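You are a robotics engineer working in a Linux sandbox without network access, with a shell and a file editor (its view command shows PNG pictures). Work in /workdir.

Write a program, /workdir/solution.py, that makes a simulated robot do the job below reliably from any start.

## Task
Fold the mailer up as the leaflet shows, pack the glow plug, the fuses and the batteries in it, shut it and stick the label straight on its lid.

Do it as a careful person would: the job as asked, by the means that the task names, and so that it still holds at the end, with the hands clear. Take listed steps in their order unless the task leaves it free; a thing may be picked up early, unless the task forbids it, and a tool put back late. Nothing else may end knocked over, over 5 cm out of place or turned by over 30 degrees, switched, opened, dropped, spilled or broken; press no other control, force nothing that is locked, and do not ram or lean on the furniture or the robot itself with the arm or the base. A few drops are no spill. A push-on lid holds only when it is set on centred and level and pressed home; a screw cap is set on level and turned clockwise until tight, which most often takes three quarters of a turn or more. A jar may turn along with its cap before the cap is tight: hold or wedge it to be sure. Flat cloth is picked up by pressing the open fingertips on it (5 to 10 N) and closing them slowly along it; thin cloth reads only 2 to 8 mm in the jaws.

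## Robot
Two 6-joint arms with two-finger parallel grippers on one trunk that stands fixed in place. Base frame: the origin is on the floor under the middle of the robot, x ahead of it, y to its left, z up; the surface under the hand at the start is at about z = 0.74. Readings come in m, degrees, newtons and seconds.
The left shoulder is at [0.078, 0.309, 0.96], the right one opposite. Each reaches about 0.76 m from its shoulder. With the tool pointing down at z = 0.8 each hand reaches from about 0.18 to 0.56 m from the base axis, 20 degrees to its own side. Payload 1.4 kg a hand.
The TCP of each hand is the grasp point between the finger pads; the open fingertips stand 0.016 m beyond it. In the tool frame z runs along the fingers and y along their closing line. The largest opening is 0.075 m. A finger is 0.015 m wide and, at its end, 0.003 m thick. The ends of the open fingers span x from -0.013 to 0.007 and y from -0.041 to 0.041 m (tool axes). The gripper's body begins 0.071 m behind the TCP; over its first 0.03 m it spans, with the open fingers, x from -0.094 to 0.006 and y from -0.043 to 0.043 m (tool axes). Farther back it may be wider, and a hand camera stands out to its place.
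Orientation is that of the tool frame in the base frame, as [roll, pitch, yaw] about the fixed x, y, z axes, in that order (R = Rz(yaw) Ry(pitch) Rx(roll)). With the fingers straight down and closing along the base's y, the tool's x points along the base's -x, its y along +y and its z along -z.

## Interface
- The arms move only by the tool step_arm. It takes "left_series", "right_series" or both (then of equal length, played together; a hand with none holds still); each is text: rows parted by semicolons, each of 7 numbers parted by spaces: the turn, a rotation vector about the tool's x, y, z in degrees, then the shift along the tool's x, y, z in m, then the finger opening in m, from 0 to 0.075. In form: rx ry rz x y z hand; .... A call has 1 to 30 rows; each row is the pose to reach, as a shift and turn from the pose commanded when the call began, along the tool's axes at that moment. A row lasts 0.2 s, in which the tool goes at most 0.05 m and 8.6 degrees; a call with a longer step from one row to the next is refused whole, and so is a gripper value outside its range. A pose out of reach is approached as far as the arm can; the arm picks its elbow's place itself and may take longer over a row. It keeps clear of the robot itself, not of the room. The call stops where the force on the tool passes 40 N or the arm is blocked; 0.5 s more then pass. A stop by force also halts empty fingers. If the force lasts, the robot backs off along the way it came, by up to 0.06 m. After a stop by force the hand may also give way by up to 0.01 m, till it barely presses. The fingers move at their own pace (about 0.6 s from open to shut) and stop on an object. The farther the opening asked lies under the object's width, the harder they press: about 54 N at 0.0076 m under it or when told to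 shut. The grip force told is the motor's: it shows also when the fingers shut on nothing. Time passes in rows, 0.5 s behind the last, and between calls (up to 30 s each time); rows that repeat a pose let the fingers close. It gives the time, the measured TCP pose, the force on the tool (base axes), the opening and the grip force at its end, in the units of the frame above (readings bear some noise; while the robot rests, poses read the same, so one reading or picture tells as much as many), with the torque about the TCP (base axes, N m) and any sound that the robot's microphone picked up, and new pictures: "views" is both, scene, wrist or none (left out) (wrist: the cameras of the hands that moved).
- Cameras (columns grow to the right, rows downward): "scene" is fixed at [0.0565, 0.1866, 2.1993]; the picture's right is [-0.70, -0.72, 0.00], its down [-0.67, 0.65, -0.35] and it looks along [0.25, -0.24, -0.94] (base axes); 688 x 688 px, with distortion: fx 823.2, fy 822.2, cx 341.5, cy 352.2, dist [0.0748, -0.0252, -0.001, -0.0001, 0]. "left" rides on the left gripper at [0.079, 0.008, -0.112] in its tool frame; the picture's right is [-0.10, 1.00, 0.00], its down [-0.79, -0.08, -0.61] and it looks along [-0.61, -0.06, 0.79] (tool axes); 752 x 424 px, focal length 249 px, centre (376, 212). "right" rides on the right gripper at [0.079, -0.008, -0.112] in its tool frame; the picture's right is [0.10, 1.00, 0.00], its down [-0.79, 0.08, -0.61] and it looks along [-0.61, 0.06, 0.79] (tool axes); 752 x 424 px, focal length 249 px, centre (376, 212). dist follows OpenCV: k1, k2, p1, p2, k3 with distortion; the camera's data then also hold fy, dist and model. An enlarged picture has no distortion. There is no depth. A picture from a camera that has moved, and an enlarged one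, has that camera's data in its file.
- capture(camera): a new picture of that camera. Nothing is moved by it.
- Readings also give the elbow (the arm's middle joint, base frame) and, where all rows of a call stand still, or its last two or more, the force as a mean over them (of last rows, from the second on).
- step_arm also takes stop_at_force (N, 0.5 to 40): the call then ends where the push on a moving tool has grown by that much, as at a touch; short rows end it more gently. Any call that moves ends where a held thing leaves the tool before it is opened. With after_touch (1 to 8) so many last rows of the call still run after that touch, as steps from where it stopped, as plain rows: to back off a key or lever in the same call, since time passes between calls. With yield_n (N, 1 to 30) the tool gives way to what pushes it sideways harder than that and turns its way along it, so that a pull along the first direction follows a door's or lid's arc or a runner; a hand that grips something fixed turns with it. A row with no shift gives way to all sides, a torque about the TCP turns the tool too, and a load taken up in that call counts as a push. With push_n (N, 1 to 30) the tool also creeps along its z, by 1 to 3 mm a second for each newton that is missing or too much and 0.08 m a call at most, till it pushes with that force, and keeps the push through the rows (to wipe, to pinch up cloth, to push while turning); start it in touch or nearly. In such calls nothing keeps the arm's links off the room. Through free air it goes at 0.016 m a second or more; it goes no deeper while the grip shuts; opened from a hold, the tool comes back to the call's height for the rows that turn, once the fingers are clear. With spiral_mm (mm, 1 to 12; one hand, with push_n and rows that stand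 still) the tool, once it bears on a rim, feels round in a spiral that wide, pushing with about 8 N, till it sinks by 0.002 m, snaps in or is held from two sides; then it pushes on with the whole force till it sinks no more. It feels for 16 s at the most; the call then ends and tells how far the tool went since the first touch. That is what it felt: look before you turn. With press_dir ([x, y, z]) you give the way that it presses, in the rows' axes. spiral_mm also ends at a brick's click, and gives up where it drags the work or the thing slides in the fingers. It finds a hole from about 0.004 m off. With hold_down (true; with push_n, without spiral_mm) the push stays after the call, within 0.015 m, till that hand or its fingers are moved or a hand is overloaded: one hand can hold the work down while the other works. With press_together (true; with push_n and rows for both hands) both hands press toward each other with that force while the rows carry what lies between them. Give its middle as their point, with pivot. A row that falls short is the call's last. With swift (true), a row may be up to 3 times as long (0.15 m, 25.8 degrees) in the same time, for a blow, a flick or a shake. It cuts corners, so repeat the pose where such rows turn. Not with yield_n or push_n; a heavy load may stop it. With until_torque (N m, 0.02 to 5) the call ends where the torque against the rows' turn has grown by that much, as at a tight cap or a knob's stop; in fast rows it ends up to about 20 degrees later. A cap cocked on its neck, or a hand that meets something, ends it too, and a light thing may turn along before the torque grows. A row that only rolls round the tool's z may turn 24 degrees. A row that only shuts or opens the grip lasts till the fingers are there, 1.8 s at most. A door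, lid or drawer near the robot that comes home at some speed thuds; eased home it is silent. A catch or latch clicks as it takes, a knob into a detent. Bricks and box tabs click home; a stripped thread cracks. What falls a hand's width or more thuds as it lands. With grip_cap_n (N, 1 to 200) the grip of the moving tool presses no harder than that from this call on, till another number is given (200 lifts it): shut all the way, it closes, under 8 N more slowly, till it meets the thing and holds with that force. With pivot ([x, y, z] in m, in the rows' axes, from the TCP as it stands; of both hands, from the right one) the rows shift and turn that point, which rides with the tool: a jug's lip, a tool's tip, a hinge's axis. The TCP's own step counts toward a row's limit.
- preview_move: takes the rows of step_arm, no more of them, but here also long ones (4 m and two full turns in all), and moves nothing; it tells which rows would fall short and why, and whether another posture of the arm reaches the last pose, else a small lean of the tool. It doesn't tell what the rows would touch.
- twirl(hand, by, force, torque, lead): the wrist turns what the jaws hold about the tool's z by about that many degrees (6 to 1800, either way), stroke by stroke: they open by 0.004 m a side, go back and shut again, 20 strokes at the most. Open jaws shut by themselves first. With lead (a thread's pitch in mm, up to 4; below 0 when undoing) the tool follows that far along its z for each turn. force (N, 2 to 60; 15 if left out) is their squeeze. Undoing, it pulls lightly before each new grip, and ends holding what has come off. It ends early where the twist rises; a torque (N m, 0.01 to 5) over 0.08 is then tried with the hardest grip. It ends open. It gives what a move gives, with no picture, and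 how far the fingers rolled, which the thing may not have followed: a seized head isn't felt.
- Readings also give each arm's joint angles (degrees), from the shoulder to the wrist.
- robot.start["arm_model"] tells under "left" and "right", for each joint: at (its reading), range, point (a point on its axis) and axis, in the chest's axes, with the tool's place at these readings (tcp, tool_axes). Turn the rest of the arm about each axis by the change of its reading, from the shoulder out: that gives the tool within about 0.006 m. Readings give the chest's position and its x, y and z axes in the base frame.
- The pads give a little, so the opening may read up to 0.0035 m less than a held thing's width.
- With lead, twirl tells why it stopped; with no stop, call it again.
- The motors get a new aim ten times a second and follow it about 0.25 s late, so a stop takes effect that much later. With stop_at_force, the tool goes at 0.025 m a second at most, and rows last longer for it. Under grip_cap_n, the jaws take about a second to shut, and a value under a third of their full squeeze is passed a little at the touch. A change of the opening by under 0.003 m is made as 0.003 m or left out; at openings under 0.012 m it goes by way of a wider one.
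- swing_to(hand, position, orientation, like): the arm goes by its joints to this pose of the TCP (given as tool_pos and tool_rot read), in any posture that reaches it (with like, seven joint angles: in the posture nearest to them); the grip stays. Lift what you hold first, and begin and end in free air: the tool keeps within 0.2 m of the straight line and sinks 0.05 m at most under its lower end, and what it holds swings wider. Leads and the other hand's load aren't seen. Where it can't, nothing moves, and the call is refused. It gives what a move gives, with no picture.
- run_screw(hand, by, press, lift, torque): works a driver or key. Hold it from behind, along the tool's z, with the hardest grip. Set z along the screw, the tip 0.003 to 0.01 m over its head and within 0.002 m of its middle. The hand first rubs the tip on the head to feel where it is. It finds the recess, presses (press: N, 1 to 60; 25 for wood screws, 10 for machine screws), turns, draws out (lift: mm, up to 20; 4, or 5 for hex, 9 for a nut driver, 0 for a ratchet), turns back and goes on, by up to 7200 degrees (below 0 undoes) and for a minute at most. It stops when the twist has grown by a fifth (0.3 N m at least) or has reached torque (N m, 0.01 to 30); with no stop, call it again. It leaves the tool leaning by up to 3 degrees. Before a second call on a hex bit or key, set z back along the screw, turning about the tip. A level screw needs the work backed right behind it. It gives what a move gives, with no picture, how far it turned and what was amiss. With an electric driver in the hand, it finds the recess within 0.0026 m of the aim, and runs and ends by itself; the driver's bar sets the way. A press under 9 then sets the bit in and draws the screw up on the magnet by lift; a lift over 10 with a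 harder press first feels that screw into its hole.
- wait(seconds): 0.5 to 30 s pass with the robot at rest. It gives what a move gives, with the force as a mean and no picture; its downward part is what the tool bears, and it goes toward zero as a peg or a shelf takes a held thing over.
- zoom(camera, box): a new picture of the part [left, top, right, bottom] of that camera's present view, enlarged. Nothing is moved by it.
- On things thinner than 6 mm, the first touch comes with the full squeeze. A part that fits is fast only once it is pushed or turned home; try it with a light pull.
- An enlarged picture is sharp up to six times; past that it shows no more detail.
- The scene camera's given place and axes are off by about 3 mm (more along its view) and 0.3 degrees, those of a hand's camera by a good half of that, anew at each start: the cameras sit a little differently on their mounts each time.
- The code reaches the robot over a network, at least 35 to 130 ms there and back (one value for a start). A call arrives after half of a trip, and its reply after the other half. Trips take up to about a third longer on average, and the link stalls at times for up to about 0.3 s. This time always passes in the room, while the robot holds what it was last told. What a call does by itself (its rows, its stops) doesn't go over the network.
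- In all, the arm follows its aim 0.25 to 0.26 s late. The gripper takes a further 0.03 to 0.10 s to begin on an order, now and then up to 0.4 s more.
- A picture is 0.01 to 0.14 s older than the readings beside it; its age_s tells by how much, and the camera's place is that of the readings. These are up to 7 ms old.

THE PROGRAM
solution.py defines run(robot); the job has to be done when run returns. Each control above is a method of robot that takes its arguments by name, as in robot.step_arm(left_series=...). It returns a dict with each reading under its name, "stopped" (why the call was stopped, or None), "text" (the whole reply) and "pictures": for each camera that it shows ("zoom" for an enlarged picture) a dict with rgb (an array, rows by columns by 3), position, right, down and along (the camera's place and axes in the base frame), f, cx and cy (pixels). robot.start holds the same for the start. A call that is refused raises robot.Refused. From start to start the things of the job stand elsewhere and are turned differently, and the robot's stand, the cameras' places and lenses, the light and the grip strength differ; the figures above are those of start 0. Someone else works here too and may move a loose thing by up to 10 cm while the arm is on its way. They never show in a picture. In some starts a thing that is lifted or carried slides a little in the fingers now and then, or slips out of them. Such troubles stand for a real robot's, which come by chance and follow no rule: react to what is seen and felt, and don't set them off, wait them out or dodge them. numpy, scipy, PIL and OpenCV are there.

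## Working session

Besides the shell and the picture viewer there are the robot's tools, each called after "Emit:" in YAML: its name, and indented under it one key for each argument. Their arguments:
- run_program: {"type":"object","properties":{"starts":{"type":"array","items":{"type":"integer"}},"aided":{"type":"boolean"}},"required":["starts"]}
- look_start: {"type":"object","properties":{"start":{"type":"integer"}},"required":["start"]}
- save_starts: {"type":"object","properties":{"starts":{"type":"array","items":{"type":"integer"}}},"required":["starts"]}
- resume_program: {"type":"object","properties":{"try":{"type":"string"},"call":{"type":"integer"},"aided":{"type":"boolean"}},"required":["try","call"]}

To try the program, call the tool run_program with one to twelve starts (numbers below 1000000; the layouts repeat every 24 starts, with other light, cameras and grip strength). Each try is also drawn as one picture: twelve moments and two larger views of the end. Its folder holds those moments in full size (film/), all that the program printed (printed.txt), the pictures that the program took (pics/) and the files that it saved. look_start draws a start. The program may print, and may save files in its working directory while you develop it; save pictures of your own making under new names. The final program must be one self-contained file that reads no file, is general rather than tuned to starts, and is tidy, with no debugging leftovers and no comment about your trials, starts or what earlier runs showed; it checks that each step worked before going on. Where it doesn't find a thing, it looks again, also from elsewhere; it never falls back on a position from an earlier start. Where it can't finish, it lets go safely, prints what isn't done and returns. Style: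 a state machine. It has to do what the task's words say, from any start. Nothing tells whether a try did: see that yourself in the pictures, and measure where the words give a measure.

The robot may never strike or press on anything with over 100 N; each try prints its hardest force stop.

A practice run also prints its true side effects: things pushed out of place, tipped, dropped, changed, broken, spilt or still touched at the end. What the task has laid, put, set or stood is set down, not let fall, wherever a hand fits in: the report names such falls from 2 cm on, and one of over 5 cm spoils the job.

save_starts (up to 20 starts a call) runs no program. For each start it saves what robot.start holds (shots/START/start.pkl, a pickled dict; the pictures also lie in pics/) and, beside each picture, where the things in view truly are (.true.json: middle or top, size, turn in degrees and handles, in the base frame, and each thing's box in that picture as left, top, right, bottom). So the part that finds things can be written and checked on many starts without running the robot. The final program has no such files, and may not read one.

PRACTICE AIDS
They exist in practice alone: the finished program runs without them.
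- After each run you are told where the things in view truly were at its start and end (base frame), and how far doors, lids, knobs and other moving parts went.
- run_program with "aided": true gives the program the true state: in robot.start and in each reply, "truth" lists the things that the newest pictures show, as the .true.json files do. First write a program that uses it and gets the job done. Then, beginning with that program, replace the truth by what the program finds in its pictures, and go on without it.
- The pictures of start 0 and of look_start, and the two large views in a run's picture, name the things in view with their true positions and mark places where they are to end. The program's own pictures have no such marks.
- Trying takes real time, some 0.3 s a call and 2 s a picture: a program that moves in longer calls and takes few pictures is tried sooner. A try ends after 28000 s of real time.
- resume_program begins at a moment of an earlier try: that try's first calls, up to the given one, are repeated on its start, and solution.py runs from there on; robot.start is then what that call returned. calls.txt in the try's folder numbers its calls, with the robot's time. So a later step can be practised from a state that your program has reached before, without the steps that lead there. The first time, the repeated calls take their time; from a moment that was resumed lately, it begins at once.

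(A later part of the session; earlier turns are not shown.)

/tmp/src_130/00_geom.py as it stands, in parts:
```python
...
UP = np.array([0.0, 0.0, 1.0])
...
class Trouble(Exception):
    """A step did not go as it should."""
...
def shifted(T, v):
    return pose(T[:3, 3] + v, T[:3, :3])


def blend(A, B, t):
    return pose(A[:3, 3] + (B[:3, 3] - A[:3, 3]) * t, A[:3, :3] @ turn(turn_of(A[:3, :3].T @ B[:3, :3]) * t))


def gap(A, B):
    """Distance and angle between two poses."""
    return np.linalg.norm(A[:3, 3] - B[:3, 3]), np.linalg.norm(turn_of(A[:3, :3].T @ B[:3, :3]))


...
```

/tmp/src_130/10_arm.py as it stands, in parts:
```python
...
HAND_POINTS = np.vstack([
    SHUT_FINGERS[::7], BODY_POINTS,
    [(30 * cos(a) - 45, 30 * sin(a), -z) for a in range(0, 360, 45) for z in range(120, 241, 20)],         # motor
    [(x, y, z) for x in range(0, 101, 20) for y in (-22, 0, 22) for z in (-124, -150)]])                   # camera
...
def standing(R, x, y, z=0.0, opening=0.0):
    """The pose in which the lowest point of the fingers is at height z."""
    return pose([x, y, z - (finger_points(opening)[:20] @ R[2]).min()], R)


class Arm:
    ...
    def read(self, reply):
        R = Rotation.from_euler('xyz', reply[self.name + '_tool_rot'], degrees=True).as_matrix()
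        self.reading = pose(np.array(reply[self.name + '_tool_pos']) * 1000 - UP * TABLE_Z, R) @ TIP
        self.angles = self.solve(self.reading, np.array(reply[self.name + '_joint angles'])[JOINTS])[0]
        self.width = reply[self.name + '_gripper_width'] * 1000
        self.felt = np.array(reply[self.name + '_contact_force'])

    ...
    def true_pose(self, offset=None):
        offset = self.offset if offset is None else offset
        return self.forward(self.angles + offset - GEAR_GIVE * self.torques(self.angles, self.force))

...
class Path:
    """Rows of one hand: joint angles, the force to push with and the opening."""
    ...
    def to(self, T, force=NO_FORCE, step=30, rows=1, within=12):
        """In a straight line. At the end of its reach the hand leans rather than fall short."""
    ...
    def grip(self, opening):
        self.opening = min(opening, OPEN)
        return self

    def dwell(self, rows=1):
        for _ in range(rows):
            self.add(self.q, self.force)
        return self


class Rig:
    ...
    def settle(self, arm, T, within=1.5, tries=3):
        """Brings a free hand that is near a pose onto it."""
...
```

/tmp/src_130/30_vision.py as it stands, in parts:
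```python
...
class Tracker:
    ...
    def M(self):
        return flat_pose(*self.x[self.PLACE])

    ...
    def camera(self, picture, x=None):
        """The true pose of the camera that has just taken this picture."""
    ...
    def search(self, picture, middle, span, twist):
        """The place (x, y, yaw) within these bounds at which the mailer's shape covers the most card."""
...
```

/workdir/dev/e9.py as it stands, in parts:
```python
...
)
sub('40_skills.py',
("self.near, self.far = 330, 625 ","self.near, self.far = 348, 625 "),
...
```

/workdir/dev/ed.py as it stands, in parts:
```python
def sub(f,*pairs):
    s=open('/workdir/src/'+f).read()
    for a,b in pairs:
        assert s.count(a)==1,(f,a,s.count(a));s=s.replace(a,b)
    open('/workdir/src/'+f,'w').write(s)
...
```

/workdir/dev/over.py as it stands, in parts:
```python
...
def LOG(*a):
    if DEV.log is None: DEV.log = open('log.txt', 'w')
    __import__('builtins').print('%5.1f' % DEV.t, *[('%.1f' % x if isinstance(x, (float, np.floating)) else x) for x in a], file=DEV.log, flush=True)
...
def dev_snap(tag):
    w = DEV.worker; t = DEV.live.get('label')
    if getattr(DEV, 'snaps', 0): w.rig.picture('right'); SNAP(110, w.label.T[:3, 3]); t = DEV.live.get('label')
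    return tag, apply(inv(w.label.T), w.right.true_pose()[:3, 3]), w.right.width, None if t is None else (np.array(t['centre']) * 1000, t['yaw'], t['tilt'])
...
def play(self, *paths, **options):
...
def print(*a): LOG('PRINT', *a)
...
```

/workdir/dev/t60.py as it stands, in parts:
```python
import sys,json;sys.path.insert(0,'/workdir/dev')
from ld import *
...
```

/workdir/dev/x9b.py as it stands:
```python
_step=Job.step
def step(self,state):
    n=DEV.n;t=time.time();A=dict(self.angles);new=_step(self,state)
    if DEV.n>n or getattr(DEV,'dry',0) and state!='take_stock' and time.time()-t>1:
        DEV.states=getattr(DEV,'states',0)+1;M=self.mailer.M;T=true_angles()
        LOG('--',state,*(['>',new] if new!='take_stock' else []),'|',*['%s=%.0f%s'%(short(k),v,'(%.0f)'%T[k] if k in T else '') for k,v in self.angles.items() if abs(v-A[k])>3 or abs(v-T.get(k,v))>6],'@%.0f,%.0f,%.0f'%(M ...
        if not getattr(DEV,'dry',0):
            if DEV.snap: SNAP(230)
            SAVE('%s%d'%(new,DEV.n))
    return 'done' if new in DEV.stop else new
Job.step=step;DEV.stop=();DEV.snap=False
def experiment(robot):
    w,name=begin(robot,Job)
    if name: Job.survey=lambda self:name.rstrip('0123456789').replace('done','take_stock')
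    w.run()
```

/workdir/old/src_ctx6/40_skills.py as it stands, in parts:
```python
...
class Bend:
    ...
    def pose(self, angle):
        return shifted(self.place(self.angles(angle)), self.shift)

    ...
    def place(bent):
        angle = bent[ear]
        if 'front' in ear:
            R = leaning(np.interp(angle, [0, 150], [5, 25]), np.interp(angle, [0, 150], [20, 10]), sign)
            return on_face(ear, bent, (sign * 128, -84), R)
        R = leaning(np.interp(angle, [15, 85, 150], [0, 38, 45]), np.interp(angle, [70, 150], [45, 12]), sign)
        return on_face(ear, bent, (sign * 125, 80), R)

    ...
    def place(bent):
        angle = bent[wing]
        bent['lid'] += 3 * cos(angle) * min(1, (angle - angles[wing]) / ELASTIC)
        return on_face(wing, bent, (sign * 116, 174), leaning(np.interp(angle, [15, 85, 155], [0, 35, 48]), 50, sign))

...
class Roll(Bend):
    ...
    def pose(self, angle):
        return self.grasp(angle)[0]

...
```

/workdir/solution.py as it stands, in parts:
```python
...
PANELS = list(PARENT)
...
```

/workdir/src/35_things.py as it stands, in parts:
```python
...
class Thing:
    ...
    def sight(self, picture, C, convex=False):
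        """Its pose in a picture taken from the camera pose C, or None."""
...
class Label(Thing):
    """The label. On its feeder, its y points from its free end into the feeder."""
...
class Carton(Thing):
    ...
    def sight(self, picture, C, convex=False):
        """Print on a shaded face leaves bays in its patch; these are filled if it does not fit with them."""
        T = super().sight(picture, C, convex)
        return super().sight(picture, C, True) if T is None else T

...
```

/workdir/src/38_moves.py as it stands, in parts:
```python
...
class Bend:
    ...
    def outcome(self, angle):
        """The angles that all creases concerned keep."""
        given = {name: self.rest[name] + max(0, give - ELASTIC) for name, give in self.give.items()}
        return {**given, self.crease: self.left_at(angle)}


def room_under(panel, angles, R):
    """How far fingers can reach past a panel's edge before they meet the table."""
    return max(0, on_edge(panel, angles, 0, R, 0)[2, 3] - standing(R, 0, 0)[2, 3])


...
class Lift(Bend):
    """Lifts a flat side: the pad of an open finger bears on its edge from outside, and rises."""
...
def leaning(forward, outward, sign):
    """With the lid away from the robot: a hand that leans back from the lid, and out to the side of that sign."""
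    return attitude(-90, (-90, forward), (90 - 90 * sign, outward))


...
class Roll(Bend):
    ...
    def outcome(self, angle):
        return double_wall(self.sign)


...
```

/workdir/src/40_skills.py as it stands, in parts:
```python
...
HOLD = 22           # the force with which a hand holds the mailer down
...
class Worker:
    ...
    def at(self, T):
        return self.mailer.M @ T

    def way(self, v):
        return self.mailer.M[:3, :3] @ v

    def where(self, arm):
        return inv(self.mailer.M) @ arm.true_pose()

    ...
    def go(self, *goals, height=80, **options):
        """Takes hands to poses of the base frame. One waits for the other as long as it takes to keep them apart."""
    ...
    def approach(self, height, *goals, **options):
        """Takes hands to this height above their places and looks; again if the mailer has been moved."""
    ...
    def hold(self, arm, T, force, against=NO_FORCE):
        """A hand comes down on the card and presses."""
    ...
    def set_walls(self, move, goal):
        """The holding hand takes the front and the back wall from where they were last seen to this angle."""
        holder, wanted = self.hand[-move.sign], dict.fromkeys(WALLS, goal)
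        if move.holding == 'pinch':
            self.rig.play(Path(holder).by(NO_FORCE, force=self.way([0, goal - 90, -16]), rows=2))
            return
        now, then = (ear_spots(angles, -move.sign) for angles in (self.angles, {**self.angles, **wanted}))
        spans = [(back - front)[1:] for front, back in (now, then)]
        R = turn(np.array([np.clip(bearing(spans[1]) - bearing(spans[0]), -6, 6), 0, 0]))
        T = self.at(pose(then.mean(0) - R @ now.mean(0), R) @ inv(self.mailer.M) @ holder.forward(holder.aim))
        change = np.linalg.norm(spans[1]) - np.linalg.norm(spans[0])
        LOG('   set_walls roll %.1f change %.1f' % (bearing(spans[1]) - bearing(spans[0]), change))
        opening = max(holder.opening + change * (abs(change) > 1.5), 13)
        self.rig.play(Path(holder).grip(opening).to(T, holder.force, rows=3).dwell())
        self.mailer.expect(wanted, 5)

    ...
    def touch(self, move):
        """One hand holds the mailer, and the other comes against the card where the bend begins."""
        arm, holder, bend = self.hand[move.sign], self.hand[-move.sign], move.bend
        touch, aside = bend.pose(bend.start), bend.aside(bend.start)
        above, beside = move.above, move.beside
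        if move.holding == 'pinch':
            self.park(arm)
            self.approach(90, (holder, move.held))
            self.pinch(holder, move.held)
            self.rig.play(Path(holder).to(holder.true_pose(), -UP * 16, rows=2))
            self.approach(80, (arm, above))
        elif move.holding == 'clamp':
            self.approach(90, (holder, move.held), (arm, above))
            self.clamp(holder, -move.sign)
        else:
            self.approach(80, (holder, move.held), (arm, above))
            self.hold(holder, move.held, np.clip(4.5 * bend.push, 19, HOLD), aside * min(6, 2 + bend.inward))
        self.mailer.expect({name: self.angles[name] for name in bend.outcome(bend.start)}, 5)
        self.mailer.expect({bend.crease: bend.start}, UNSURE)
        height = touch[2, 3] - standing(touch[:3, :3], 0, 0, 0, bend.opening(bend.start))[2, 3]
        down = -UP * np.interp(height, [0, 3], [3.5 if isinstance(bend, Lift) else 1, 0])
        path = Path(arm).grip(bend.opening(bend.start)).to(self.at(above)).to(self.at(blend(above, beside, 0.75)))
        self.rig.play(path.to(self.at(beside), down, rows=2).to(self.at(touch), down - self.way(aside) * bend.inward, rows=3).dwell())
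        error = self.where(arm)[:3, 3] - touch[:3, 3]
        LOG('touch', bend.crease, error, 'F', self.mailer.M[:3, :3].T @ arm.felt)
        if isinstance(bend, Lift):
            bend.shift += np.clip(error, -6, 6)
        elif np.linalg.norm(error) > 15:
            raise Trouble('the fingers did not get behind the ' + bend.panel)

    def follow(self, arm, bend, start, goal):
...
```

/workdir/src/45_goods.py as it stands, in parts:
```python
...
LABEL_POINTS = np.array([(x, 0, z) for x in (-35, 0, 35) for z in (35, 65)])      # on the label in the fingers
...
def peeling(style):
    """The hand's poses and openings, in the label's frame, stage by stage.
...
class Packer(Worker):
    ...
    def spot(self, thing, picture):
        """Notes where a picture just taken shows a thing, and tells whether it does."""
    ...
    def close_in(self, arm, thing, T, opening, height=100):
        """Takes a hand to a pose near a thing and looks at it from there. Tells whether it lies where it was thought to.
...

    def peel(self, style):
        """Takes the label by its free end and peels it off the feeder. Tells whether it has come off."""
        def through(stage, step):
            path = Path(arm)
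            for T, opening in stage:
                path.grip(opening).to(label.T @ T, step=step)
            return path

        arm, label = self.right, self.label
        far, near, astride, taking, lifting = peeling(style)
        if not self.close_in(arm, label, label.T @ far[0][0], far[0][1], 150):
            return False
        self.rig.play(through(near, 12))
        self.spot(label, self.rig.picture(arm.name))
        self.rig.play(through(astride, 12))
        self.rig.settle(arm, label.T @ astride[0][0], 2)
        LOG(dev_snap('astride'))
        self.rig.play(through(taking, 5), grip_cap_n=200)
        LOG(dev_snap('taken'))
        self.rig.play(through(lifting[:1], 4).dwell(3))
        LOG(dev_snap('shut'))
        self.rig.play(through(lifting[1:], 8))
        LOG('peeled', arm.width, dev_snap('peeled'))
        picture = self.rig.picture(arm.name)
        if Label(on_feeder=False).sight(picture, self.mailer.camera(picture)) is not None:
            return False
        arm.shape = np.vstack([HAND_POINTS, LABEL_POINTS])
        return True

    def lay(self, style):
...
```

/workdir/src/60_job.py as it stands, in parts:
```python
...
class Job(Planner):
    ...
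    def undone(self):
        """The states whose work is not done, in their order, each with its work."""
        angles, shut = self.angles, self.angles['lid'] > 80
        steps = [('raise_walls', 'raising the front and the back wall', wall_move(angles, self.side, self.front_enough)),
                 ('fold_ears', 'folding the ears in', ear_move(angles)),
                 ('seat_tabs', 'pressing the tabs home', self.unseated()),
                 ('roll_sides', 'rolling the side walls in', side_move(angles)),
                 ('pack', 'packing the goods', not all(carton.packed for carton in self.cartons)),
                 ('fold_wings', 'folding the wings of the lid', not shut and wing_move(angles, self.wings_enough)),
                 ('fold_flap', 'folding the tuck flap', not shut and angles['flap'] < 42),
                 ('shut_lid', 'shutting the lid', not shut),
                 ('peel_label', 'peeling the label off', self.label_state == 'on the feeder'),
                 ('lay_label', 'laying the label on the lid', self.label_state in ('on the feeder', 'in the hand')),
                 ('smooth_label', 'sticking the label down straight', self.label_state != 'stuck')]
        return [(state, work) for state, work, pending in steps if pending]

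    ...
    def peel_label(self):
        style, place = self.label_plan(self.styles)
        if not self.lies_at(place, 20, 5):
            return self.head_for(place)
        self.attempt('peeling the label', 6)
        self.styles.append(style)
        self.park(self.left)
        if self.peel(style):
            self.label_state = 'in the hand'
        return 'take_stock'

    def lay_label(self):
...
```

```bash
cd /workdir; cp -r src /tmp/src_138; cat > /tmp/e2.py <<'EOF'
import sys; sys.path.insert(0,'/workdir/dev')
from ed import sub
sub('40_skills.py',
("""        touch, aside = bend.pose(bend.start), bend.aside(bend.start)
        above, beside = move.above, move.beside
        if move.holding""","""        if move.holding"""),
("            self.approach(80, (arm, above))\n","            self.approach(80, (arm, move.above))\n"),
("            self.approach(90, (holder, move.held), (arm, above))\n","            self.approach(90, (holder, move.held), (arm, move.above))\n"),
("""            self.approach(80, (holder, move.held), (arm, above))
            self.hold(holder, move.held, np.clip(4.5 * bend.push, 19, HOLD), aside * min(6, 2 + bend.inward))
""","""            self.approach(80, (holder, move.held), (arm, move.above))
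            self.hold(holder, move.held, np.clip(4.5 * bend.push, 19, HOLD), bend.aside(bend.start) * min(6, 2 + bend.inward))
"""),
("""        height = touch[2, 3] - standing(touch[:3, :3], 0, 0, 0, bend.opening(bend.start))[2, 3]
        down = -UP * np.interp(height, [0, 3], [3.5 if isinstance(bend, Lift) else 1, 0])
        path = Path(arm).grip(bend.opening(bend.start)).to(self.at(above)).to(self.at(blend(above, beside, 0.75)))
        self.rig.play(path.to(self.at(beside), down, rows=2).to(self.at(touch), down - self.way(aside) * bend.inward, rows=3).dwell())
        error = self.where(arm)[:3, 3] - touch[:3, 3]
        LOG('touch', bend.crease, error, 'F', self.mailer.M[:3, :3].T @ arm.felt)
        if isinstance(bend, Lift):
            bend.shift += np.clip(error, -6, 6)
        elif np.linalg.norm(error) > 15:
            raise Trouble('the fingers did not get behind the ' + bend.panel)
""","""        error = self.slip_behind(arm, move)
        if isinstance(bend, Lift):
            bend.shift += np.clip(error, -6, 6)
        elif np.linalg.norm(error) > 15:
            raise Trouble('the fingers did not get behind the ' + bend.panel)

    def slip_behind(self, arm, move):
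        \"\"\"Brings the fingers down beside the card and in against it, and tells by how much they miss their place.

        A fingertip that is pushed along the table sticks to it; it then comes again, a little higher.
        \"\"\"
        bend, lifting = move.bend, isinstance(move.bend, Lift)
        touch, aside, opening = bend.pose(bend.start), bend.aside(bend.start), bend.opening(bend.start)
        height = touch[2, 3] - standing(touch[:3, :3], 0, 0, 0, opening)[2, 3]
        down = -UP * np.interp(height, [0, 3], [3.5 if lifting else 1, 0])
        path = Path(arm).grip(opening).to(self.at(move.above))
        for rise in (0, 1.5, 3, 4.5):
            path.to(self.at(blend(move.above, move.beside, 0.75))).to(self.at(shifted(move.beside, UP * rise)), down, rows=2)
            self.rig.play(path.to(self.at(shifted(touch, UP * rise)), down - self.way(aside) * bend.inward, rows=3).dwell())
            error, path = self.where(arm)[:3, 3] - touch[:3, 3], Path(arm)
            LOG('touch', bend.crease, error, 'F', self.mailer.M[:3, :3].T @ arm.felt, 'h', height, 'rise', rise)
            if lifting or height > 8 or error @ aside < 8 or arm.felt[2] < 4:
                break
        return error
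"""))
sub('45_goods.py',
("""    def peel(self, style):
        \"\"\"Takes the label by its free end and peels it off the feeder. Tells whether it has come off.\"\"\"
        def through(stage, step):
            path = Path(arm)
            for T, opening in stage:
                path.grip(opening).to(label.T @ T, step=step)
            return path

        arm, label = self.right, self.label
        far, near, astride, taking, lifting = peeling(style)
        if not self.close_in(arm, label, label.T @ far[0][0], far[0][1], 150):
            return False
        self.rig.play(through(near, 12))
        self.spot(label, self.rig.picture(arm.name))
        self.rig.play(through(astride, 12))
        self.rig.settle(arm, label.T @ astride[0][0], 2)
        LOG(dev_snap('astride'))
        self.rig.play(through(taking, 5), grip_cap_n=200)
        LOG(dev_snap('taken'))
        self.rig.play(through(lifting[:1], 4).dwell(3))
        LOG(dev_snap('shut'))
        self.rig.play(through(lifting[1:], 8))
        LOG('peeled', arm.width, dev_snap('peeled'))
        picture = self.rig.picture(arm.name)
        if Label(on_feeder=False).sight(picture, self.mailer.camera(picture)) is not None:
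            return False
        arm.shape = np.vstack([HAND_POINTS, LABEL_POINTS])
        return True
""","""    def by_label(self, stage, step):
        \"\"\"The right hand's path through a stage of peeling.\"\"\"
        path = Path(self.right)
        for T, opening in stage:
            path.grip(opening).to(self.label.T @ T, step=step)
        return path

    def face_label(self, style):
        \"\"\"Takes the open hand close to the label's free end. Tells whether the label lies where it was thought to.\"\"\"
        far, near, *_ = peeling(style)
        if not self.close_in(self.right, self.label, self.label.T @ far[0][0], far[0][1], 150):
            return False
        self.rig.play(self.by_label(near, 12))
        self.spot(self.label, self.rig.picture('right'))
        return True

    def peel(self, style):
        \"\"\"Takes the label by its free end and peels it off the feeder.\"\"\"
        arm, (*_, astride, taking, lifting) = self.right, peeling(style)
        arm.shape = np.vstack([HAND_POINTS, LABEL_POINTS])
        self.rig.play(self.by_label(astride, 12))
        self.rig.settle(arm, self.label.T @ astride[0][0], 2)
        LOG(dev_snap('astride'))
        self.rig.play(self.by_label(taking, 5), grip_cap_n=200)
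        LOG(dev_snap('taken'))
        self.rig.play(self.by_label(lifting[:1], 4).dwell(3))
        LOG(dev_snap('shut'))
        self.rig.play(self.by_label(lifting[1:], 8))
        LOG('peeled', arm.width, dev_snap('peeled'))

    def label_left_behind(self, style):
        \"\"\"Whether the label still shows on the feeder, from where peeling ends.\"\"\"
        T = self.label.T @ peeling(style)[-1][-1][0]
        if gap(self.right.true_pose(), T)[0] > 25:
            self.go((self.right, T), height=150)
        picture = self.rig.picture('right')
        return Label(on_feeder=False).sight(picture, self.mailer.camera(picture)) is not None
"""))
sub('60_job.py',
("""                 ('lay_label', 'laying the label on the lid', self.label_state in ('on the feeder', 'in the hand')),
""","""                 ('check_label', 'peeling the label off', self.label_state == 'touched'),
                 ('lay_label', 'laying the label on the lid', self.label_state not in ('on the lid', 'stuck')),
"""),
("""        if self.peel(style):
            self.label_state = 'in the hand'
        return 'take_stock'
""","""        if self.face_label(style):
            self.label_state = 'touched'
            self.peel(style)
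        return 'take_stock'

    def check_label(self):
        \"\"\"A label that has gone from the feeder is in the fingers, even if peeling was broken off.\"\"\"
        if self.label_left_behind(self.styles[-1]):
            self.label_state, self.right.shape = 'on the feeder', HAND_POINTS
        else:
            self.label_state = 'in the hand'
        return 'take_stock'
"""))
EOF
python3 /tmp/e2.py; ls runs/138_start214/state_* | sed 's/.*state_//' | sort -t_ -k2 -n | tail -14 | tr '\n' ' '; ls runs/138_start213/state_* | sed 's/.*state_//' | sort -t_ -k2 -n | sed -n 18,30p | tr '\n' ' '; sed -n 150,200p dev/over.py; grep -n " 645\.\| 1481\." runs/138_start214/calls.txt runs/138_start210/calls.txt
```

```text
214_5119_take_stock333.pkl 214_5445_take_stock352.pkl 214_5822_take_stock376.pkl 214_6130_take_stock396.pkl 214_6451_take_stock416.pkl 214_6596_recover424.pkl 214_6705_take_stock435.pkl 214_7171_take_stock455.pkl 214_7306_recover462.pkl 214_7414_take_stock473.pkl 214_7654_recover481.pkl 214_7763_take_stock492.pkl 214_8022_recover499.pkl 214_8130_take_stock510.pkl 213_5708_take_stock358.pkl 213_6020_take_stock378.pkl 213_6368_take_stock399.pkl 213_7100_take_stock441.pkl 213_7251_recover449.pkl 213_7364_take_stock459.pkl 213_7571_recover467.pkl 213_7675_take_stock476.pkl 213_8025_take_stock492.pkl 213_8658_take_stock536.pkl 213_8885_take_stock553.pkl 213_9175_take_stock572.pkl 213_9349_check_packing583.pkl         if not hasattr(w, 'things'): w.cartons, w.label = goods(), Label(); w.things = w.cartons + [w.label]
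        for a in w.rig.arms.values(): a.__dict__.setdefault('shape', HAND_POINTS); a.low[2] = 34
        return DEV.worker, name
    DEV.worker = make(DEV.robot)
    return DEV.worker, None
def print(*a): LOG('PRINT', *a)
def run(robot):
    try: experiment(robot)
    except Exception: LOG('TRACE', [(f.name, f.lineno) for f in traceback.extract_tb(__import__('sys').exc_info()[2])], traceback.format_exc().strip().split('\n')[-1])
runs/138_start214/calls.txt:414:414 645.1 s wait
runs/138_start214/calls.txt:415:415 645.2 s capture
runs/138_start214/calls.txt:416:416 645.3 s capture
runs/138_start210/calls.txt:979:979 1481.1 s wait
runs/138_start210/calls.txt:980:980 1481.2 s capture
runs/138_start210/calls.txt:981:981 1481.3 s capture
```

```bash
cd /workdir; sed 's/DEV.stop=();/DEV.stop=();DEV.snaps=1;/' dev/x9b.py > dev/x31.py; python3 dev/mk.py x31.py 138@214:take_stock416 138@210:take_stock981 138@213:take_stock441
```

```text
138_start214 state_214_6451_take_stock416.pkl
138_start210 state_210_14811_take_stock981.pkl
138_start213 state_213_7100_take_stock441.pkl
```

Emit:
resume_program:
  try: "runs/138_start214"
  call: 416
  aided: true

```text
start 214: the program ran to its end; ended at 1506 s after 586 calls; force stops 0; side effects: none; picture: runs/139_start214/film.png
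truly, at the start (base frame, m): mailer middle [0.377, -0.014, 0.741], turned -98.0 degrees; glow plug middle [0.358, 0.307, 0.749], turned 74.0 degrees; mailer inside top [0.381, -0.014, 0.743], turned -98.0 degrees; fuses middle [0.653, 0.159, 0.748], turned 16.0 degrees; batteries middle [0.53, 0.198, 0.748], turned 45.0 degrees; label middle [0.433, -0.455, 0.815], turned -56.0 degrees; mailer right front ear middle [0.277, -0.115, 0.741], turned to -0.0 degrees (shut 90.0, open 0.0); mailer right outer wall middle [0.359, -0.135, 0.741], turned to -0.0 degrees (shut 90.0, open 0.0); mailer right wall top middle [0.354, -0.167, 0.741], turned to 0.0 degrees (shut 90.0, open 0.0); mailer left inner wall middle [0.404, 0.171, 0.741], turned to 0.0 degrees (shut 90.0, open 0.0); mailer right inner wall middle [0.349, -0.198, 0.741], turned to 0.0 degrees (shut 90.0, open 0.0); mailer left wall top middle [0.399, 0.139, 0.741], turned to 0.0 degrees (shut 90.0, open 0.0); mailer left front ear middle [0.31, 0.112, 0.741], turned to -0.0 degrees (shut 90.0, open 0.0); mailer left outer wall middle [0.395, 0.107, 0.741], turned to -0.0 degrees (shut 90.0, open 0.0); mailer front wall middle [0.292, -0.001, 0.741], turned to 0.0 degrees (shut 90.0, open 0.0); mailer right back ear middle [0.443, -0.14, 0.741], turned to 0.0 degrees (shut 90.0, open 0.0)
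truly, at the end (base frame, m): mailer middle [0.428, -0.123, 0.741], turned -91.0 degrees; label middle [0.434, -0.119, 0.799], turned -89.0 degrees; label feeder middle [0.467, -0.432, 0.777], turned -56.0 degrees; mailer right wall top middle [0.426, -0.213, 0.8], turned to 80.3 degrees (shut 90.0, open 0.0); mailer left wall top middle [0.429, -0.033, 0.799], turned to 92.9 degrees (shut 90.0, open 0.0); mailer right outer wall middle [0.426, -0.217, 0.771], turned to 89.6 degrees (shut 90.0, open 0.0); mailer left outer wall middle [0.429, -0.03, 0.771], turned to 89.5 degrees (shut 90.0, open 0.0); mailer right inner wall middle [0.426, -0.21, 0.772], turned to 98.9 degrees (shut 90.0, open 0.0); mailer left inner wall middle [0.429, -0.037, 0.771], turned to 86.3 degrees (shut 90.0, open 0.0); mailer left lid wing middle [0.43, -0.045, 0.776], turned to 99.0 degrees (shut 90.0, open 0.0); mailer front wall middle [0.371, -0.122, 0.77], turned to 89.4 degrees (shut 90.0, open 0.0); mailer tuck flap middle [0.374, -0.122, 0.769], turned to 88.0 degrees (shut 90.0, open 0.0); mailer lid middle [0.428, -0.123, 0.797], turned to 91.5 degrees (shut 90.0, open 0.0); mailer back wall middle [0.484, -0.124, 0.771], turned to 90.9 degrees (shut 90.0, open 0.0)
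truly, parts that move: mailer right front ear turns from 90 (shut) to 0 (open) degrees: -0 at the start, -2.6 to 148.3 on the way, 89.5 at the end; mailer right outer wall turns from 90 (shut) to 0 (open) degrees: -0 at the start, -0.1 to 90.5 on the way, 89.6 at the end; mailer right wall top turns from 90 (shut) to 0 (open) degrees: 0 at the start, 0 to 98.6 on the way, 80.3 at the end; mailer left inner wall turns from 90 (shut) to 0 (open) degrees: 0 at the start, -1.6 to 102.8 on the way, 86.3 at the end; mailer right inner wall turns from 90 (shut) to 0 (open) degrees: 0 at the start, -1.6 to 110.5 on the way, 98.9 at the end; mailer left wall top turns from 90 (shut) to 0 (open) degrees: 0 at the start, 0 to 99.1 on the way, 92.9 at the end; mailer left front ear turns from 90 (shut) to 0 (open) degrees: -0 at the start, -2.6 to 171.8 on the way, 89.5 at the end; mailer left outer wall turns from 90 (shut) to 0 (open) degrees: -0 at the start, -0 to 90.5 on the way, 89.5 at the end
```

Emit:
resume_program:
  try: "runs/138_start210"
  call: 981
  aided: true

```text
start 210: the program ran to its end; ended at 1567 s after 67 calls; force stops 0; side effects: none; picture: runs/140_start210/film.png
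truly, at the start (base frame, m): mailer middle [0.488, 0.048, 0.741], turned 88.0 degrees; glow plug middle [0.277, 0.226, 0.749], turned -159.0 degrees; mailer inside top [0.484, 0.048, 0.743], turned 88.0 degrees; fuses middle [0.302, 0.39, 0.748], turned -84.0 degrees; batteries middle [0.366, 0.423, 0.748], turned -70.0 degrees; label middle [0.478, -0.397, 0.815], turned -104.0 degrees; mailer left lid wing middle [0.313, -0.048, 0.741], turned to 0.0 degrees (shut 90.0, open 0.0); mailer right lid wing middle [0.322, 0.158, 0.741], turned to 0.0 degrees (shut 90.0, open 0.0); mailer right back ear middle [0.408, 0.166, 0.741], turned to 0.0 degrees (shut 90.0, open 0.0); mailer tuck flap middle [0.238, 0.058, 0.741], turned to -0.0 degrees (shut 90.0, open 0.0); mailer lid middle [0.318, 0.055, 0.741], turned to -0.0 degrees (shut 90.0, open 0.0); mailer left back ear middle [0.399, -0.063, 0.741], turned to 0.0 degrees (shut 90.0, open 0.0); mailer back wall middle [0.402, 0.051, 0.741], turned to -0.0 degrees (shut 90.0, open 0.0); mailer right wall top middle [0.494, 0.202, 0.741], turned to 0.0 degrees (shut 90.0, open 0.0); mailer right inner wall middle [0.496, 0.234, 0.741], turned to 0.0 degrees (shut 90.0, open 0.0); mailer right outer wall middle [0.493, 0.17, 0.741], turned to -0.0 degrees (shut 90.0, open 0.0)
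truly, at the end (base frame, m): mailer middle [0.426, 0.005, 0.741], turned -89.0 degrees; label middle [0.43, 0.002, 0.799], turned -85.0 degrees; mailer left wall top middle [0.424, 0.095, 0.799], turned to 92.9 degrees (shut 90.0, open 0.0); mailer right wall top middle [0.428, -0.085, 0.8], turned to 80.4 degrees (shut 90.0, open 0.0); label feeder middle [0.517, -0.407, 0.777], turned -104.0 degrees; mailer left outer wall middle [0.424, 0.098, 0.771], turned to 89.5 degrees (shut 90.0, open 0.0); mailer left inner wall middle [0.424, 0.091, 0.771], turned to 86.4 degrees (shut 90.0, open 0.0); mailer left lid wing middle [0.425, 0.083, 0.776], turned to 100.2 degrees (shut 90.0, open 0.0); mailer right outer wall middle [0.428, -0.089, 0.771], turned to 89.6 degrees (shut 90.0, open 0.0); mailer right inner wall middle [0.428, -0.082, 0.772], turned to 98.8 degrees (shut 90.0, open 0.0); mailer front wall middle [0.369, 0.003, 0.77], turned to 89.3 degrees (shut 90.0, open 0.0); mailer tuck flap middle [0.372, 0.003, 0.769], turned to 88.0 degrees (shut 90.0, open 0.0); mailer lid middle [0.427, 0.005, 0.797], turned to 91.5 degrees (shut 90.0, open 0.0); mailer back wall middle [0.482, 0.006, 0.771], turned to 90.9 degrees (shut 90.0, open 0.0)
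truly, parts that move: mailer left lid wing turns from 90 (shut) to 0 (open) degrees: 0 at the start, 0 to 172 on the way, 100.2 at the end; mailer right lid wing turns from 90 (shut) to 0 (open) degrees: 0 at the start, 0 to 172 on the way, 99.1 at the end; mailer right back ear turns from 90 (shut) to 0 (open) degrees: 0 at the start, 0 to 144.8 on the way, 89.5 at the end; mailer tuck flap turns from 90 (shut) to 0 (open) degrees: -0 at the start, -0 to 112.9 on the way, 88 at the end; mailer lid turns from 90 (shut) to 0 (open) degrees: -0 at the start, -10.5 to 91.5 on the way, 91.5 at the end; mailer left back ear turns from 90 (shut) to 0 (open) degrees: 0 at the start, 0 to 150.5 on the way, 89.5 at the end; mailer back wall turns from 90 (shut) to 0 (open) degrees: -0 at the start, -0 to 134.1 on the way, 90.9 at the end; mailer right wall top turns from 90 (shut) to 0 (open) degrees: 0 at the start, -0.1 to 99.5 on the way, 80.4 at the end
```

```bash
cd /workdir; grep -E "touch .* outer|TROUBLE|stroke .*/70" runs/139_start214/log.txt | cut -c1-150; cat runs/140_start210/log.txt | cut -c1-200 | head -30; ls runs/140_start210/pics
```

```text
657.5 touch right outer [16.8  2.3 -0.6] F [ 6.4 -2.9  7.8] h -0.2 rise 0
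659.8 touch right outer [15.7  3.6 -0.7] F [ 6.4 -0.   8.2] h -0.2 rise 1.5
662.1 touch right outer [14.1  3.8 -0.7] F [ 6.3 -2.9  6. ] h -0.2 rise 3
664.2 touch right outer [ 2.5  1.7 -0.4] F [ 1.5 -1.   2.3] h -0.2 rise 4.5
666.8    stroke 71/70 off 5 push 1.7 out 0.0 r [103.7   4.6 113.5] aim [106.2  -0.  113.8] F [ 1.  -5.  -0.3] | fr=66 ba=56 RF=84 RB=86 LF=99 LB=83 Lt
698.0 touch right outer [18.1  2.  -1.1] F [ 8.1 -0.6  9.7] h -0.2 rise 0
700.3 touch right outer [18.1  1.9 -1. ] F [ 8.3 -0.2  9.8] h -0.2 rise 1.5
702.6 touch right outer [15.8  4.  -1.2] F [ 5.1 -0.9  7.1] h -0.2 rise 3
704.7 touch right outer [14.1  3.2 -1.2] F [ 6.7 -1.2  7.1] h -0.2 rise 4.5
707.3    stroke 72/70 off 7 push 1.7 out 0.0 r [102.5   6.5 113.9] aim [106.2  -0.  114.5] F [ 0.5 -5.1  0.8] | fr=66 ba=56 RF=84 RB=86 LF=99 LB=83 Lt
738.8 touch right outer [16.9  2.5 -1.3] F [ 6.5 -2.5  7.8] h -0.2 rise 0
741.1 touch right outer [16.5  2.3 -1.1] F [6.6 2.  7.3] h -0.2 rise 1.5
743.5 touch right outer [14.5  2.8 -1. ] F [6.6 0.2 5.3] h -0.2 rise 3
745.6 touch right outer [ 1.1  2.7 -0.4] F [ 0.9 -0.8  1. ] h -0.2 rise 4.5
748.1    stroke 69/70 off 4 push 1.7 out 0.0 r [105.6   4.  106.5] aim [104.7  -0.  108.6] F [ 3.1 -4.7 -0.7] | fr=66 ba=56 RF=84 RB=86 Rou=66 Rto=30 
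793.9 touch right outer [ 0.5  5.7 -1.5] F [ 0.6 -2.5  2.4] h 5.1 rise 0
834.4 touch left outer [-13.   -7.8  -0. ] F [-12.   -7.7  17.6] h -0.5 rise 0
836.5 touch left outer [-11.5  -5.5   0.1] F [-9.9 -4.7 14.5] h -0.5 rise 1.5
838.6 touch left outer [-10.2  -5.5   0.1] F [-9.2 -5.4 13.2] h -0.5 rise 3
840.7 touch left outer [-8.2 -6.4  0.1] F [-8.9 -4.7 10.3] h -0.5 rise 4.5
843.3    stroke 72/70 off 5 push 1.7 out 0.0 l [-98.   -4.5 111.4] aim [-100.5   -0.   112.1] F [-2.9 -3.1  1.2] | fr=91 ba=88 RF=90 RB=90 Rou=90 Rto=
884.5 touch left outer [ 3.5 -0.7  0.1] F [-1.9 -2.   2. ] h 9.7 rise 0
1097.2 TROUBLE set_carton_in Trouble('stopped in row 17 (left hand): the held thing left the tool; the commanded pose is now the measured one') 
1481.3 resumed (210, 14811) take_stock981
1481.3 label plan (np.float64(26.89110425356867), (0, 20, 56))
1493.6   spot label right (array([ 464.8, -413. ,   81. ]), -105)
1497.1   spot label right (array([ 462.8, -414.4,   81.1]), -104)
1499.8 ('astride', array([  0.2, -18.6,   2.5]), 54.0, (array([ 478., -397.,  815.]), -104.0, 0))
1504.5 ('taken', array([  0.9, -27.3,   1.8]), 13.700000000000001, (array([ 478., -397.,  816.]), -104.0, 0))
1507.5 ('shut', array([  0.5, -24.3,   8.7]), 0.2, (array([ 481., -397.,  823.]), -104.0, 0))
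1512.6 peeled 0.2 ('peeled', array([  0. , -69.9, 103. ]), 0.2, (array([ 431., -386.,  895.]), -104.0, 40))
1512.6 -- peel_label | Rto=88(80) @424,-7,-88 @424,1,-87 t0 c1009
1512.6 -- check_label | Rto=88(80) @424,-7,-88 @424,1,-87 t0 c1010
1520.0   see92 lr ok 308/40 d-3,-0,-0 li=89(92) fl=84(88) Rto=88(80) Lto=88(93) Lin=92(86)
1531.1 laid r [  2.6 -23.5  74.5] aim [  4.4 -27.3  66.2] F [0.1 0.5 2.9] | fr=89 ba=91 li=92 fl=88 RF=90 Rou=90 Rto=80 Rin=99 Rwi=99 Lto=93 @427,5,-88 t0
1536.3 hold l [-2.9 31.2 66.2] aim [-5.  31.5 65.1] F [-1.1 -0.7  5.9] | fr=89 ba=91 li=92 fl=88 RF=90 Rto=80 Rin=99 Rwi=99 Lto=93 Lwi=100 @427,5,-88 t0
1539.5 -- lay_label | li=89(92) fl=84(88) Rto=88(80) @420,-7,-89 @426,5,-89 t0 c1028
1547.3   see93 lr ok 398/45 d2,1,0 li=92(92) Rto=88(80) Rin=92(99) Lto=88(93)
1551.5 hold r [71.5 -3.7 61.5] aim [70.   0.  64.2] F [ 0.4 -0.9 14.8] | ba=91 li=92 RF=90 RB=90 Rou=90 Rto=80 Rin=99 Rwi=99 Lto=93 Lwi=100 @426,5,-89 t0
1555.2 hold l [ 4.1 30.  65.9] aim [ 3.  32.  65.1] F [0.1 0.1 6.8] | ba=91 li=92 fl=88 RF=90 RB=90 Rou=90 Rto=80 Rin=99 Rwi=99 Lwi=100 @426,5,-89 t0
1557.5 wiped l [  3.6 -45.6  63.4] aim [  3.  -36.   65.1] F [1.  2.3 5.6] | fr=89 li=92 fl=88 RF=90 RB=90 Rou=90 Rto=80 Rin=99 Rwi=99 Lwi=100 @426,5,-89 t0
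1561.5   see94 lr ok 294/39 d-0,0,0 fl=83(88) Rto=88(80) Rin=92(99) Lto=88(93)
1561.5   on lid left (array([-3.3,  3.8, 60.9]), np.float64(-0.7673418761543381))
1561.5 -- smooth_label | li=92(92) Rto=88(80) Rin=92(99) @422,-6,-88 @426,5,-89 t0 c1044
1567.2   see95 lr ok 742/62 d3,1,-0 Rto=88(80) Rin=92(99) Lto=88(93) Lin=92(86)
1567.2 -- finish > done | Rto=88(80) Rin=92(99) @425,-5,-89 @426,5,-89 t0 c1048
1046_right.json
1046_right.png
1054_right.json
1054_right.png
1058_right.json
1058_right.png
1061_right.json
1061_right.png
1062_zoom.json
1062_zoom.png
1066_right.json
1066_right.png
1067_zoom.json
1067_zoom.png
1070_right.json
1070_right.png
1071_zoom.json
1071_zoom.png
1074_right.json
1074_right.png
1075_zoom.json
1075_zoom.png
1076_right.json
1076_right.png
1081_left.json
1081_left.png
1082_right.json
1082_right.png
1098_left.json
1098_left.png
1099_right.json
1099_right.png
1108_left.json
1108_left.png
1109_right.json
1109_right.png
1110_left.json
1110_left.png
1113_left.json
1113_left.png
1114_right.json
1114_right.png
```

```bash
cd /workdir; python3 - <<'EOF'
import glob,re,collections
out=[]
for f in sorted(glob.glob('runs/1[0-3][0-9]_start*/log.txt')+glob.glob('runs/09[0-9]_start*/log.txt')):
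    L=open(f).read().split('\n'); seq={'right':[],'left':[]};last={'R':0,'L':0}
    for i,l in enumerate(L):
        m=re.match(r'\s*[\d.]+ touch (left|right) outer \[(.*?)\]',l)
        if m:
            s=m[1];S=s[0].upper();nxt=L[i+1] if 'stroke' in L[i+1] else L[i+2] if i+2<len(L) else ''
            prev=[x for x in L[max(0,i-3):i] if ' hold ' in x]
            b=re.search(S+r'to=(\d+)',prev[-1]) if prev else None
            t=re.search(S+r'to=(\d+)',nxt);o=re.search(S+r'ou=(\d+)',nxt);e=abs(float(m[2].split()[0]))
            if '/17 ' in nxt: seq[s].append('L(%s>%s)'%(b[1] if b else 0,t[1] if t else 0))
            elif '/70 ' in nxt or 'TROUBLE' in L[i+1]: seq[s].append('r(%s%s%s)'%(b[1] if b else '?',' JAM' if e>8 else '',' x' if 'TROUBLE' in L[i+1] or not t or int(t[1])<15 else ''))
    for s in seq:
        if seq[s]: out.append(' '.join(seq[s]))
for o in sorted(out,key=lambda o:(-o.count('L'),o)): print(o,end=' | ')
EOF
```

```text
L(0>5) L(5>5) L(5>5) L(5>5) L(5>5) | L(0>5) r(5 x) L(5>5) L(5>5) L(5>5) L(5>6) r(6) | L(0>0) L(0>7) L(7>9) r(9) | L(0>0) L(0>11) r(11) | L(0>0) L(0>38) r(?) | L(0>0) L(0>39) r(?) | L(0>0) L(0>40) r(?) | L(0>0) L(0>42) r(?) | L(0>0) L(0>43) r(?) | L(0>0) L(0>44) r(15) | L(0>0) L(0>44) r(19) | L(0>4) L(4>43) r(?) | L(0>4) L(4>44) r(14) | L(0>6) L(6>44) r(?) | L(0>7) L(7>11) r(?) | L(0>10) r(10 JAM) | L(0>10) r(10 JAM) | L(0>10) r(10 JAM) | L(0>10) r(10) | L(0>10) r(10) | L(0>10) r(10) | L(0>10) r(10) | L(0>10) r(10) | L(0>10) r(10) | L(0>10) r(10) | L(0>10) r(10) | L(0>10) r(10) | L(0>10) r(10) | L(0>10) r(10) | L(0>10) r(10) | L(0>10) r(10) | L(0>10) r(10) | L(0>10) r(10) | L(0>10) r(10) | L(0>10) r(10) | L(0>10) r(10) | L(0>10) r(? JAM x) r(? JAM x) r(? JAM) | L(0>10) r(?) | L(0>10) r(?) | L(0>10) r(?) | L(0>10) r(?) | L(0>10) r(?)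 | L(0>10) r(?) | L(0>10) r(?) | L(0>10) r(?) | L(0>10) r(?) | L(0>10) r(?) | L(0>10) r(?) | L(0>10) r(?) | L(0>10) r(?) | L(0>10) r(?) | L(0>11) r(11) | L(0>11) r(11) | L(0>11) r(11) | L(0>11) r(11) | L(0>11) r(11) | L(0>11) r(11) | L(0>11) r(?) | L(0>11) r(?) | L(0>11) r(?) | L(0>11) r(?) | L(0>11) r(?) | L(0>11) r(?) | L(0>11) r(?) | L(0>11) r(?) | L(0>12) r(12 JAM) | L(0>12) r(12 JAM) | L(0>12) r(12) | L(0>12) r(12) | L(0>12) r(12) | L(0>12) r(12) | L(0>12) r(12) | L(0>12) r(12) | L(0>12) r(? JAM x) r(? JAM) | L(0>12) r(? JAM) | L(0>12) r(?) | L(0>13) r(13 JAM) | L(0>13) r(13 JAM) | L(0>13) r(13) | L(0>14) r(?) | L(0>38) r(11) | L(0>39) r(16) | L(0>40) r(14) | L(0>41) r(16 JAM) | L(0>42) r(15) | L(0>42) r(16) | L(0>43) r(17) | L(0>44) r(18) | L(0>6) r(6 x) r(9) | L(0>6) r(6) | L(0>7) r(7 JAM x) r(7 JAM x) r(7 JAM x) r(7 JAM x) r(7 JAM x) | L(0>7) r(7) | L(0>7) r(?) | L(0>7) r(?) | L(0>7) r(?) | L(0>7) r(?) | L(0>8) r(8) | L(0>8) r(8) | L(0>8) r(8) | L(0>8) r(8) | L(0>8) r(8) | L(0>8) r(? JAM) | L(0>8) r(? JAM) | L(0>8) r(?) | L(0>8) r(?) | L(0>8) r(?) | L(0>8) r(?) | L(0>8) r(?) | L(0>8) r(?) | L(0>8) r(?) | L(0>8) r(?) | L(0>9) | L(0>9) r(9) | L(0>9) r(9) | L(0>9) r(9) | L(0>9) r(9) | L(0>9) r(9) | L(0>9) r(? JAM) r(?) | L(0>9) r(?) | L(0>9) r(?) | L(0>9) r(?) | L(0>9) r(?) | L(0>9) r(?) | L(0>9) r(?) | L(0>9) r(?) | L(0>9) r(?) | L(0>9) r(?) | L(0>9) r(?) | L(0>9) r(?) | L(5>42) | r(7 JAM x) r(? x) r(7 JAM x) r(? JAM x) r(10 JAM) r(?) | r(? JAM) r(? JAM) | r(?) | 
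```

```bash
cd /workdir; sed -n 346,393p src/38_moves.py; cat dev/dryall.sh dev/drysum.sh; python3 dev/mk.py >/dev/null; python3 - <<'EOF'
import importlib.util,numpy as np
spec=importlib.util.spec_from_file_location('s','/workdir/solution.py');s=importlib.util.module_from_spec(spec);spec.loader.exec_module(s)
A={n:0. for n in s.PANELS[1:]};A.update(front=66,back=56)
for ou,top,inn in ((0,7,-1.5),(0,8,-5),(0,9,-1.5),(0,11,-1.5),(0,14,0),(0,16,0),(0,20,0),(1.3,14,0)):
    a={**A,'right outer':ou,'right top':top,'right inner':inn}
    print(ou,top,inn,round(s.room_under('right inner',a,s.leaning(0,0,1)),1))
print(s.Lift(A,'right').outcome(17))
EOF
```

```text
    return outer > 80 and top + inner > 90


def holding_down(angles, sign):
    return over_wall(sign) if rolled(angles, sign) else on_base(sign)


def ear_move(angles):
    """The next move that folds an ear in, with the lid away from the robot."""
    for sign, side in SIDES.items():
        for ear in (side + ' back ear', side + ' front ear'):
            if angles[ear] < UPRIGHT and angles[side + ' outer'] < 25:
                return Move(sign, ear_bend(angles, ear), 150, holding_down(angles, -sign))
    return None


def side_move(angles):
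    """The next move that lifts both sides off the table, raises one and rolls it into a double wall."""
    rooms = {sign: room_under(side + ' inner', angles, leaning(0, 0, sign)) for sign, side in SIDES.items() if not rolled(angles, sign)}
    for sign in sorted(rooms, key=lambda sign: rooms[sign] >= 4):
        side, room, held = SIDES[sign], rooms[sign], holding_down(angles, -sign)
        outer, top, inner = (side + part for part in (' outer', ' top', ' inner'))
        if room < 4:
            return Move(sign, Lift(angles, side), 17, held)
        if room < 68 and angles[outer] < 45:
            R = leaning(off_the_lid(angles), 25, sign)
            return Move(sign, edge_bend(angles, outer, inner, 0, R, min(room - 2, 14), 1.7, 2, {top: 12, inner: 16}), 70, held)
        if rolled(angles, -sign):
            return Move(sign, Roll(angles, side), 250, on_front(angles, 90 + 90 * sign, 40, 42), 'pinch')
        return Move(sign, Roll(angles, side), 250, on_ears(angles, -sign)[0], 'clamp')
    return None


def wing_move(angles, enough):
    """The next move that folds a wing of the lid to this angle, while the other hand pinches the front wall."""
    for sign, side in SIDES.items():
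        if angles[side + ' wing'] < enough:
            return Move(sign, wing_bend(angles, side + ' wing'), 168, on_front(angles, 90 + 90 * sign, 40, 25), 'pinch')
    return None


def rehearse(angles, next_move):
    """All moves that follow from these angles, and the angles in the end."""
    moves = []
    while move := next_move(angles):
        moves.append(move)
        angles = {**angles, **move.bend.outcome(move.goal)}
    return moves, angles
#!/bin/bash
cd /workdir; export OMP_NUM_THREADS=1 OPENBLAS_NUM_THREADS=1
cp solution.py /tmp/sol_dry.py; L=${@:-$(seq 0 23)}
echo $L | tr ' ' '\n' | xargs -P2 -n1 python3 dev/dry.py
#!/bin/bash
for n in ${@:-$(seq 0 23)}; do f=/tmp/dry/start$n/log.txt
echo "L$n t=$(tail -1 $f | cut -c1-6) drags=$(grep -c ' drag ' $f) moves=$(grep -c ' move \[' $f) hands=$(grep '!hands' $f | awk '{print $3}' | sort -n | head -3 | tr '\n' ,) shelf=$(grep '!shelf' $f | awk '{print $3}' | sort -n | head -2| tr '\n' ,) $(grep -e TROUBLE -e TRACE -e Stopped $f | cut -c1-200 | sort -k2 -u | head -3)"
done
0 7 -1.5 6.3
0 8 -5 3.9
0 9 -1.5 8.5
0 11 -1.5 10.7
0 14 0 15.4
0 16 0 17.6
0 20 0 21.8
1.3 14 0 18.1
{'right top': 14.0, 'right inner': 0.0, 'right outer': np.float64(1.3500000000000014)}
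```

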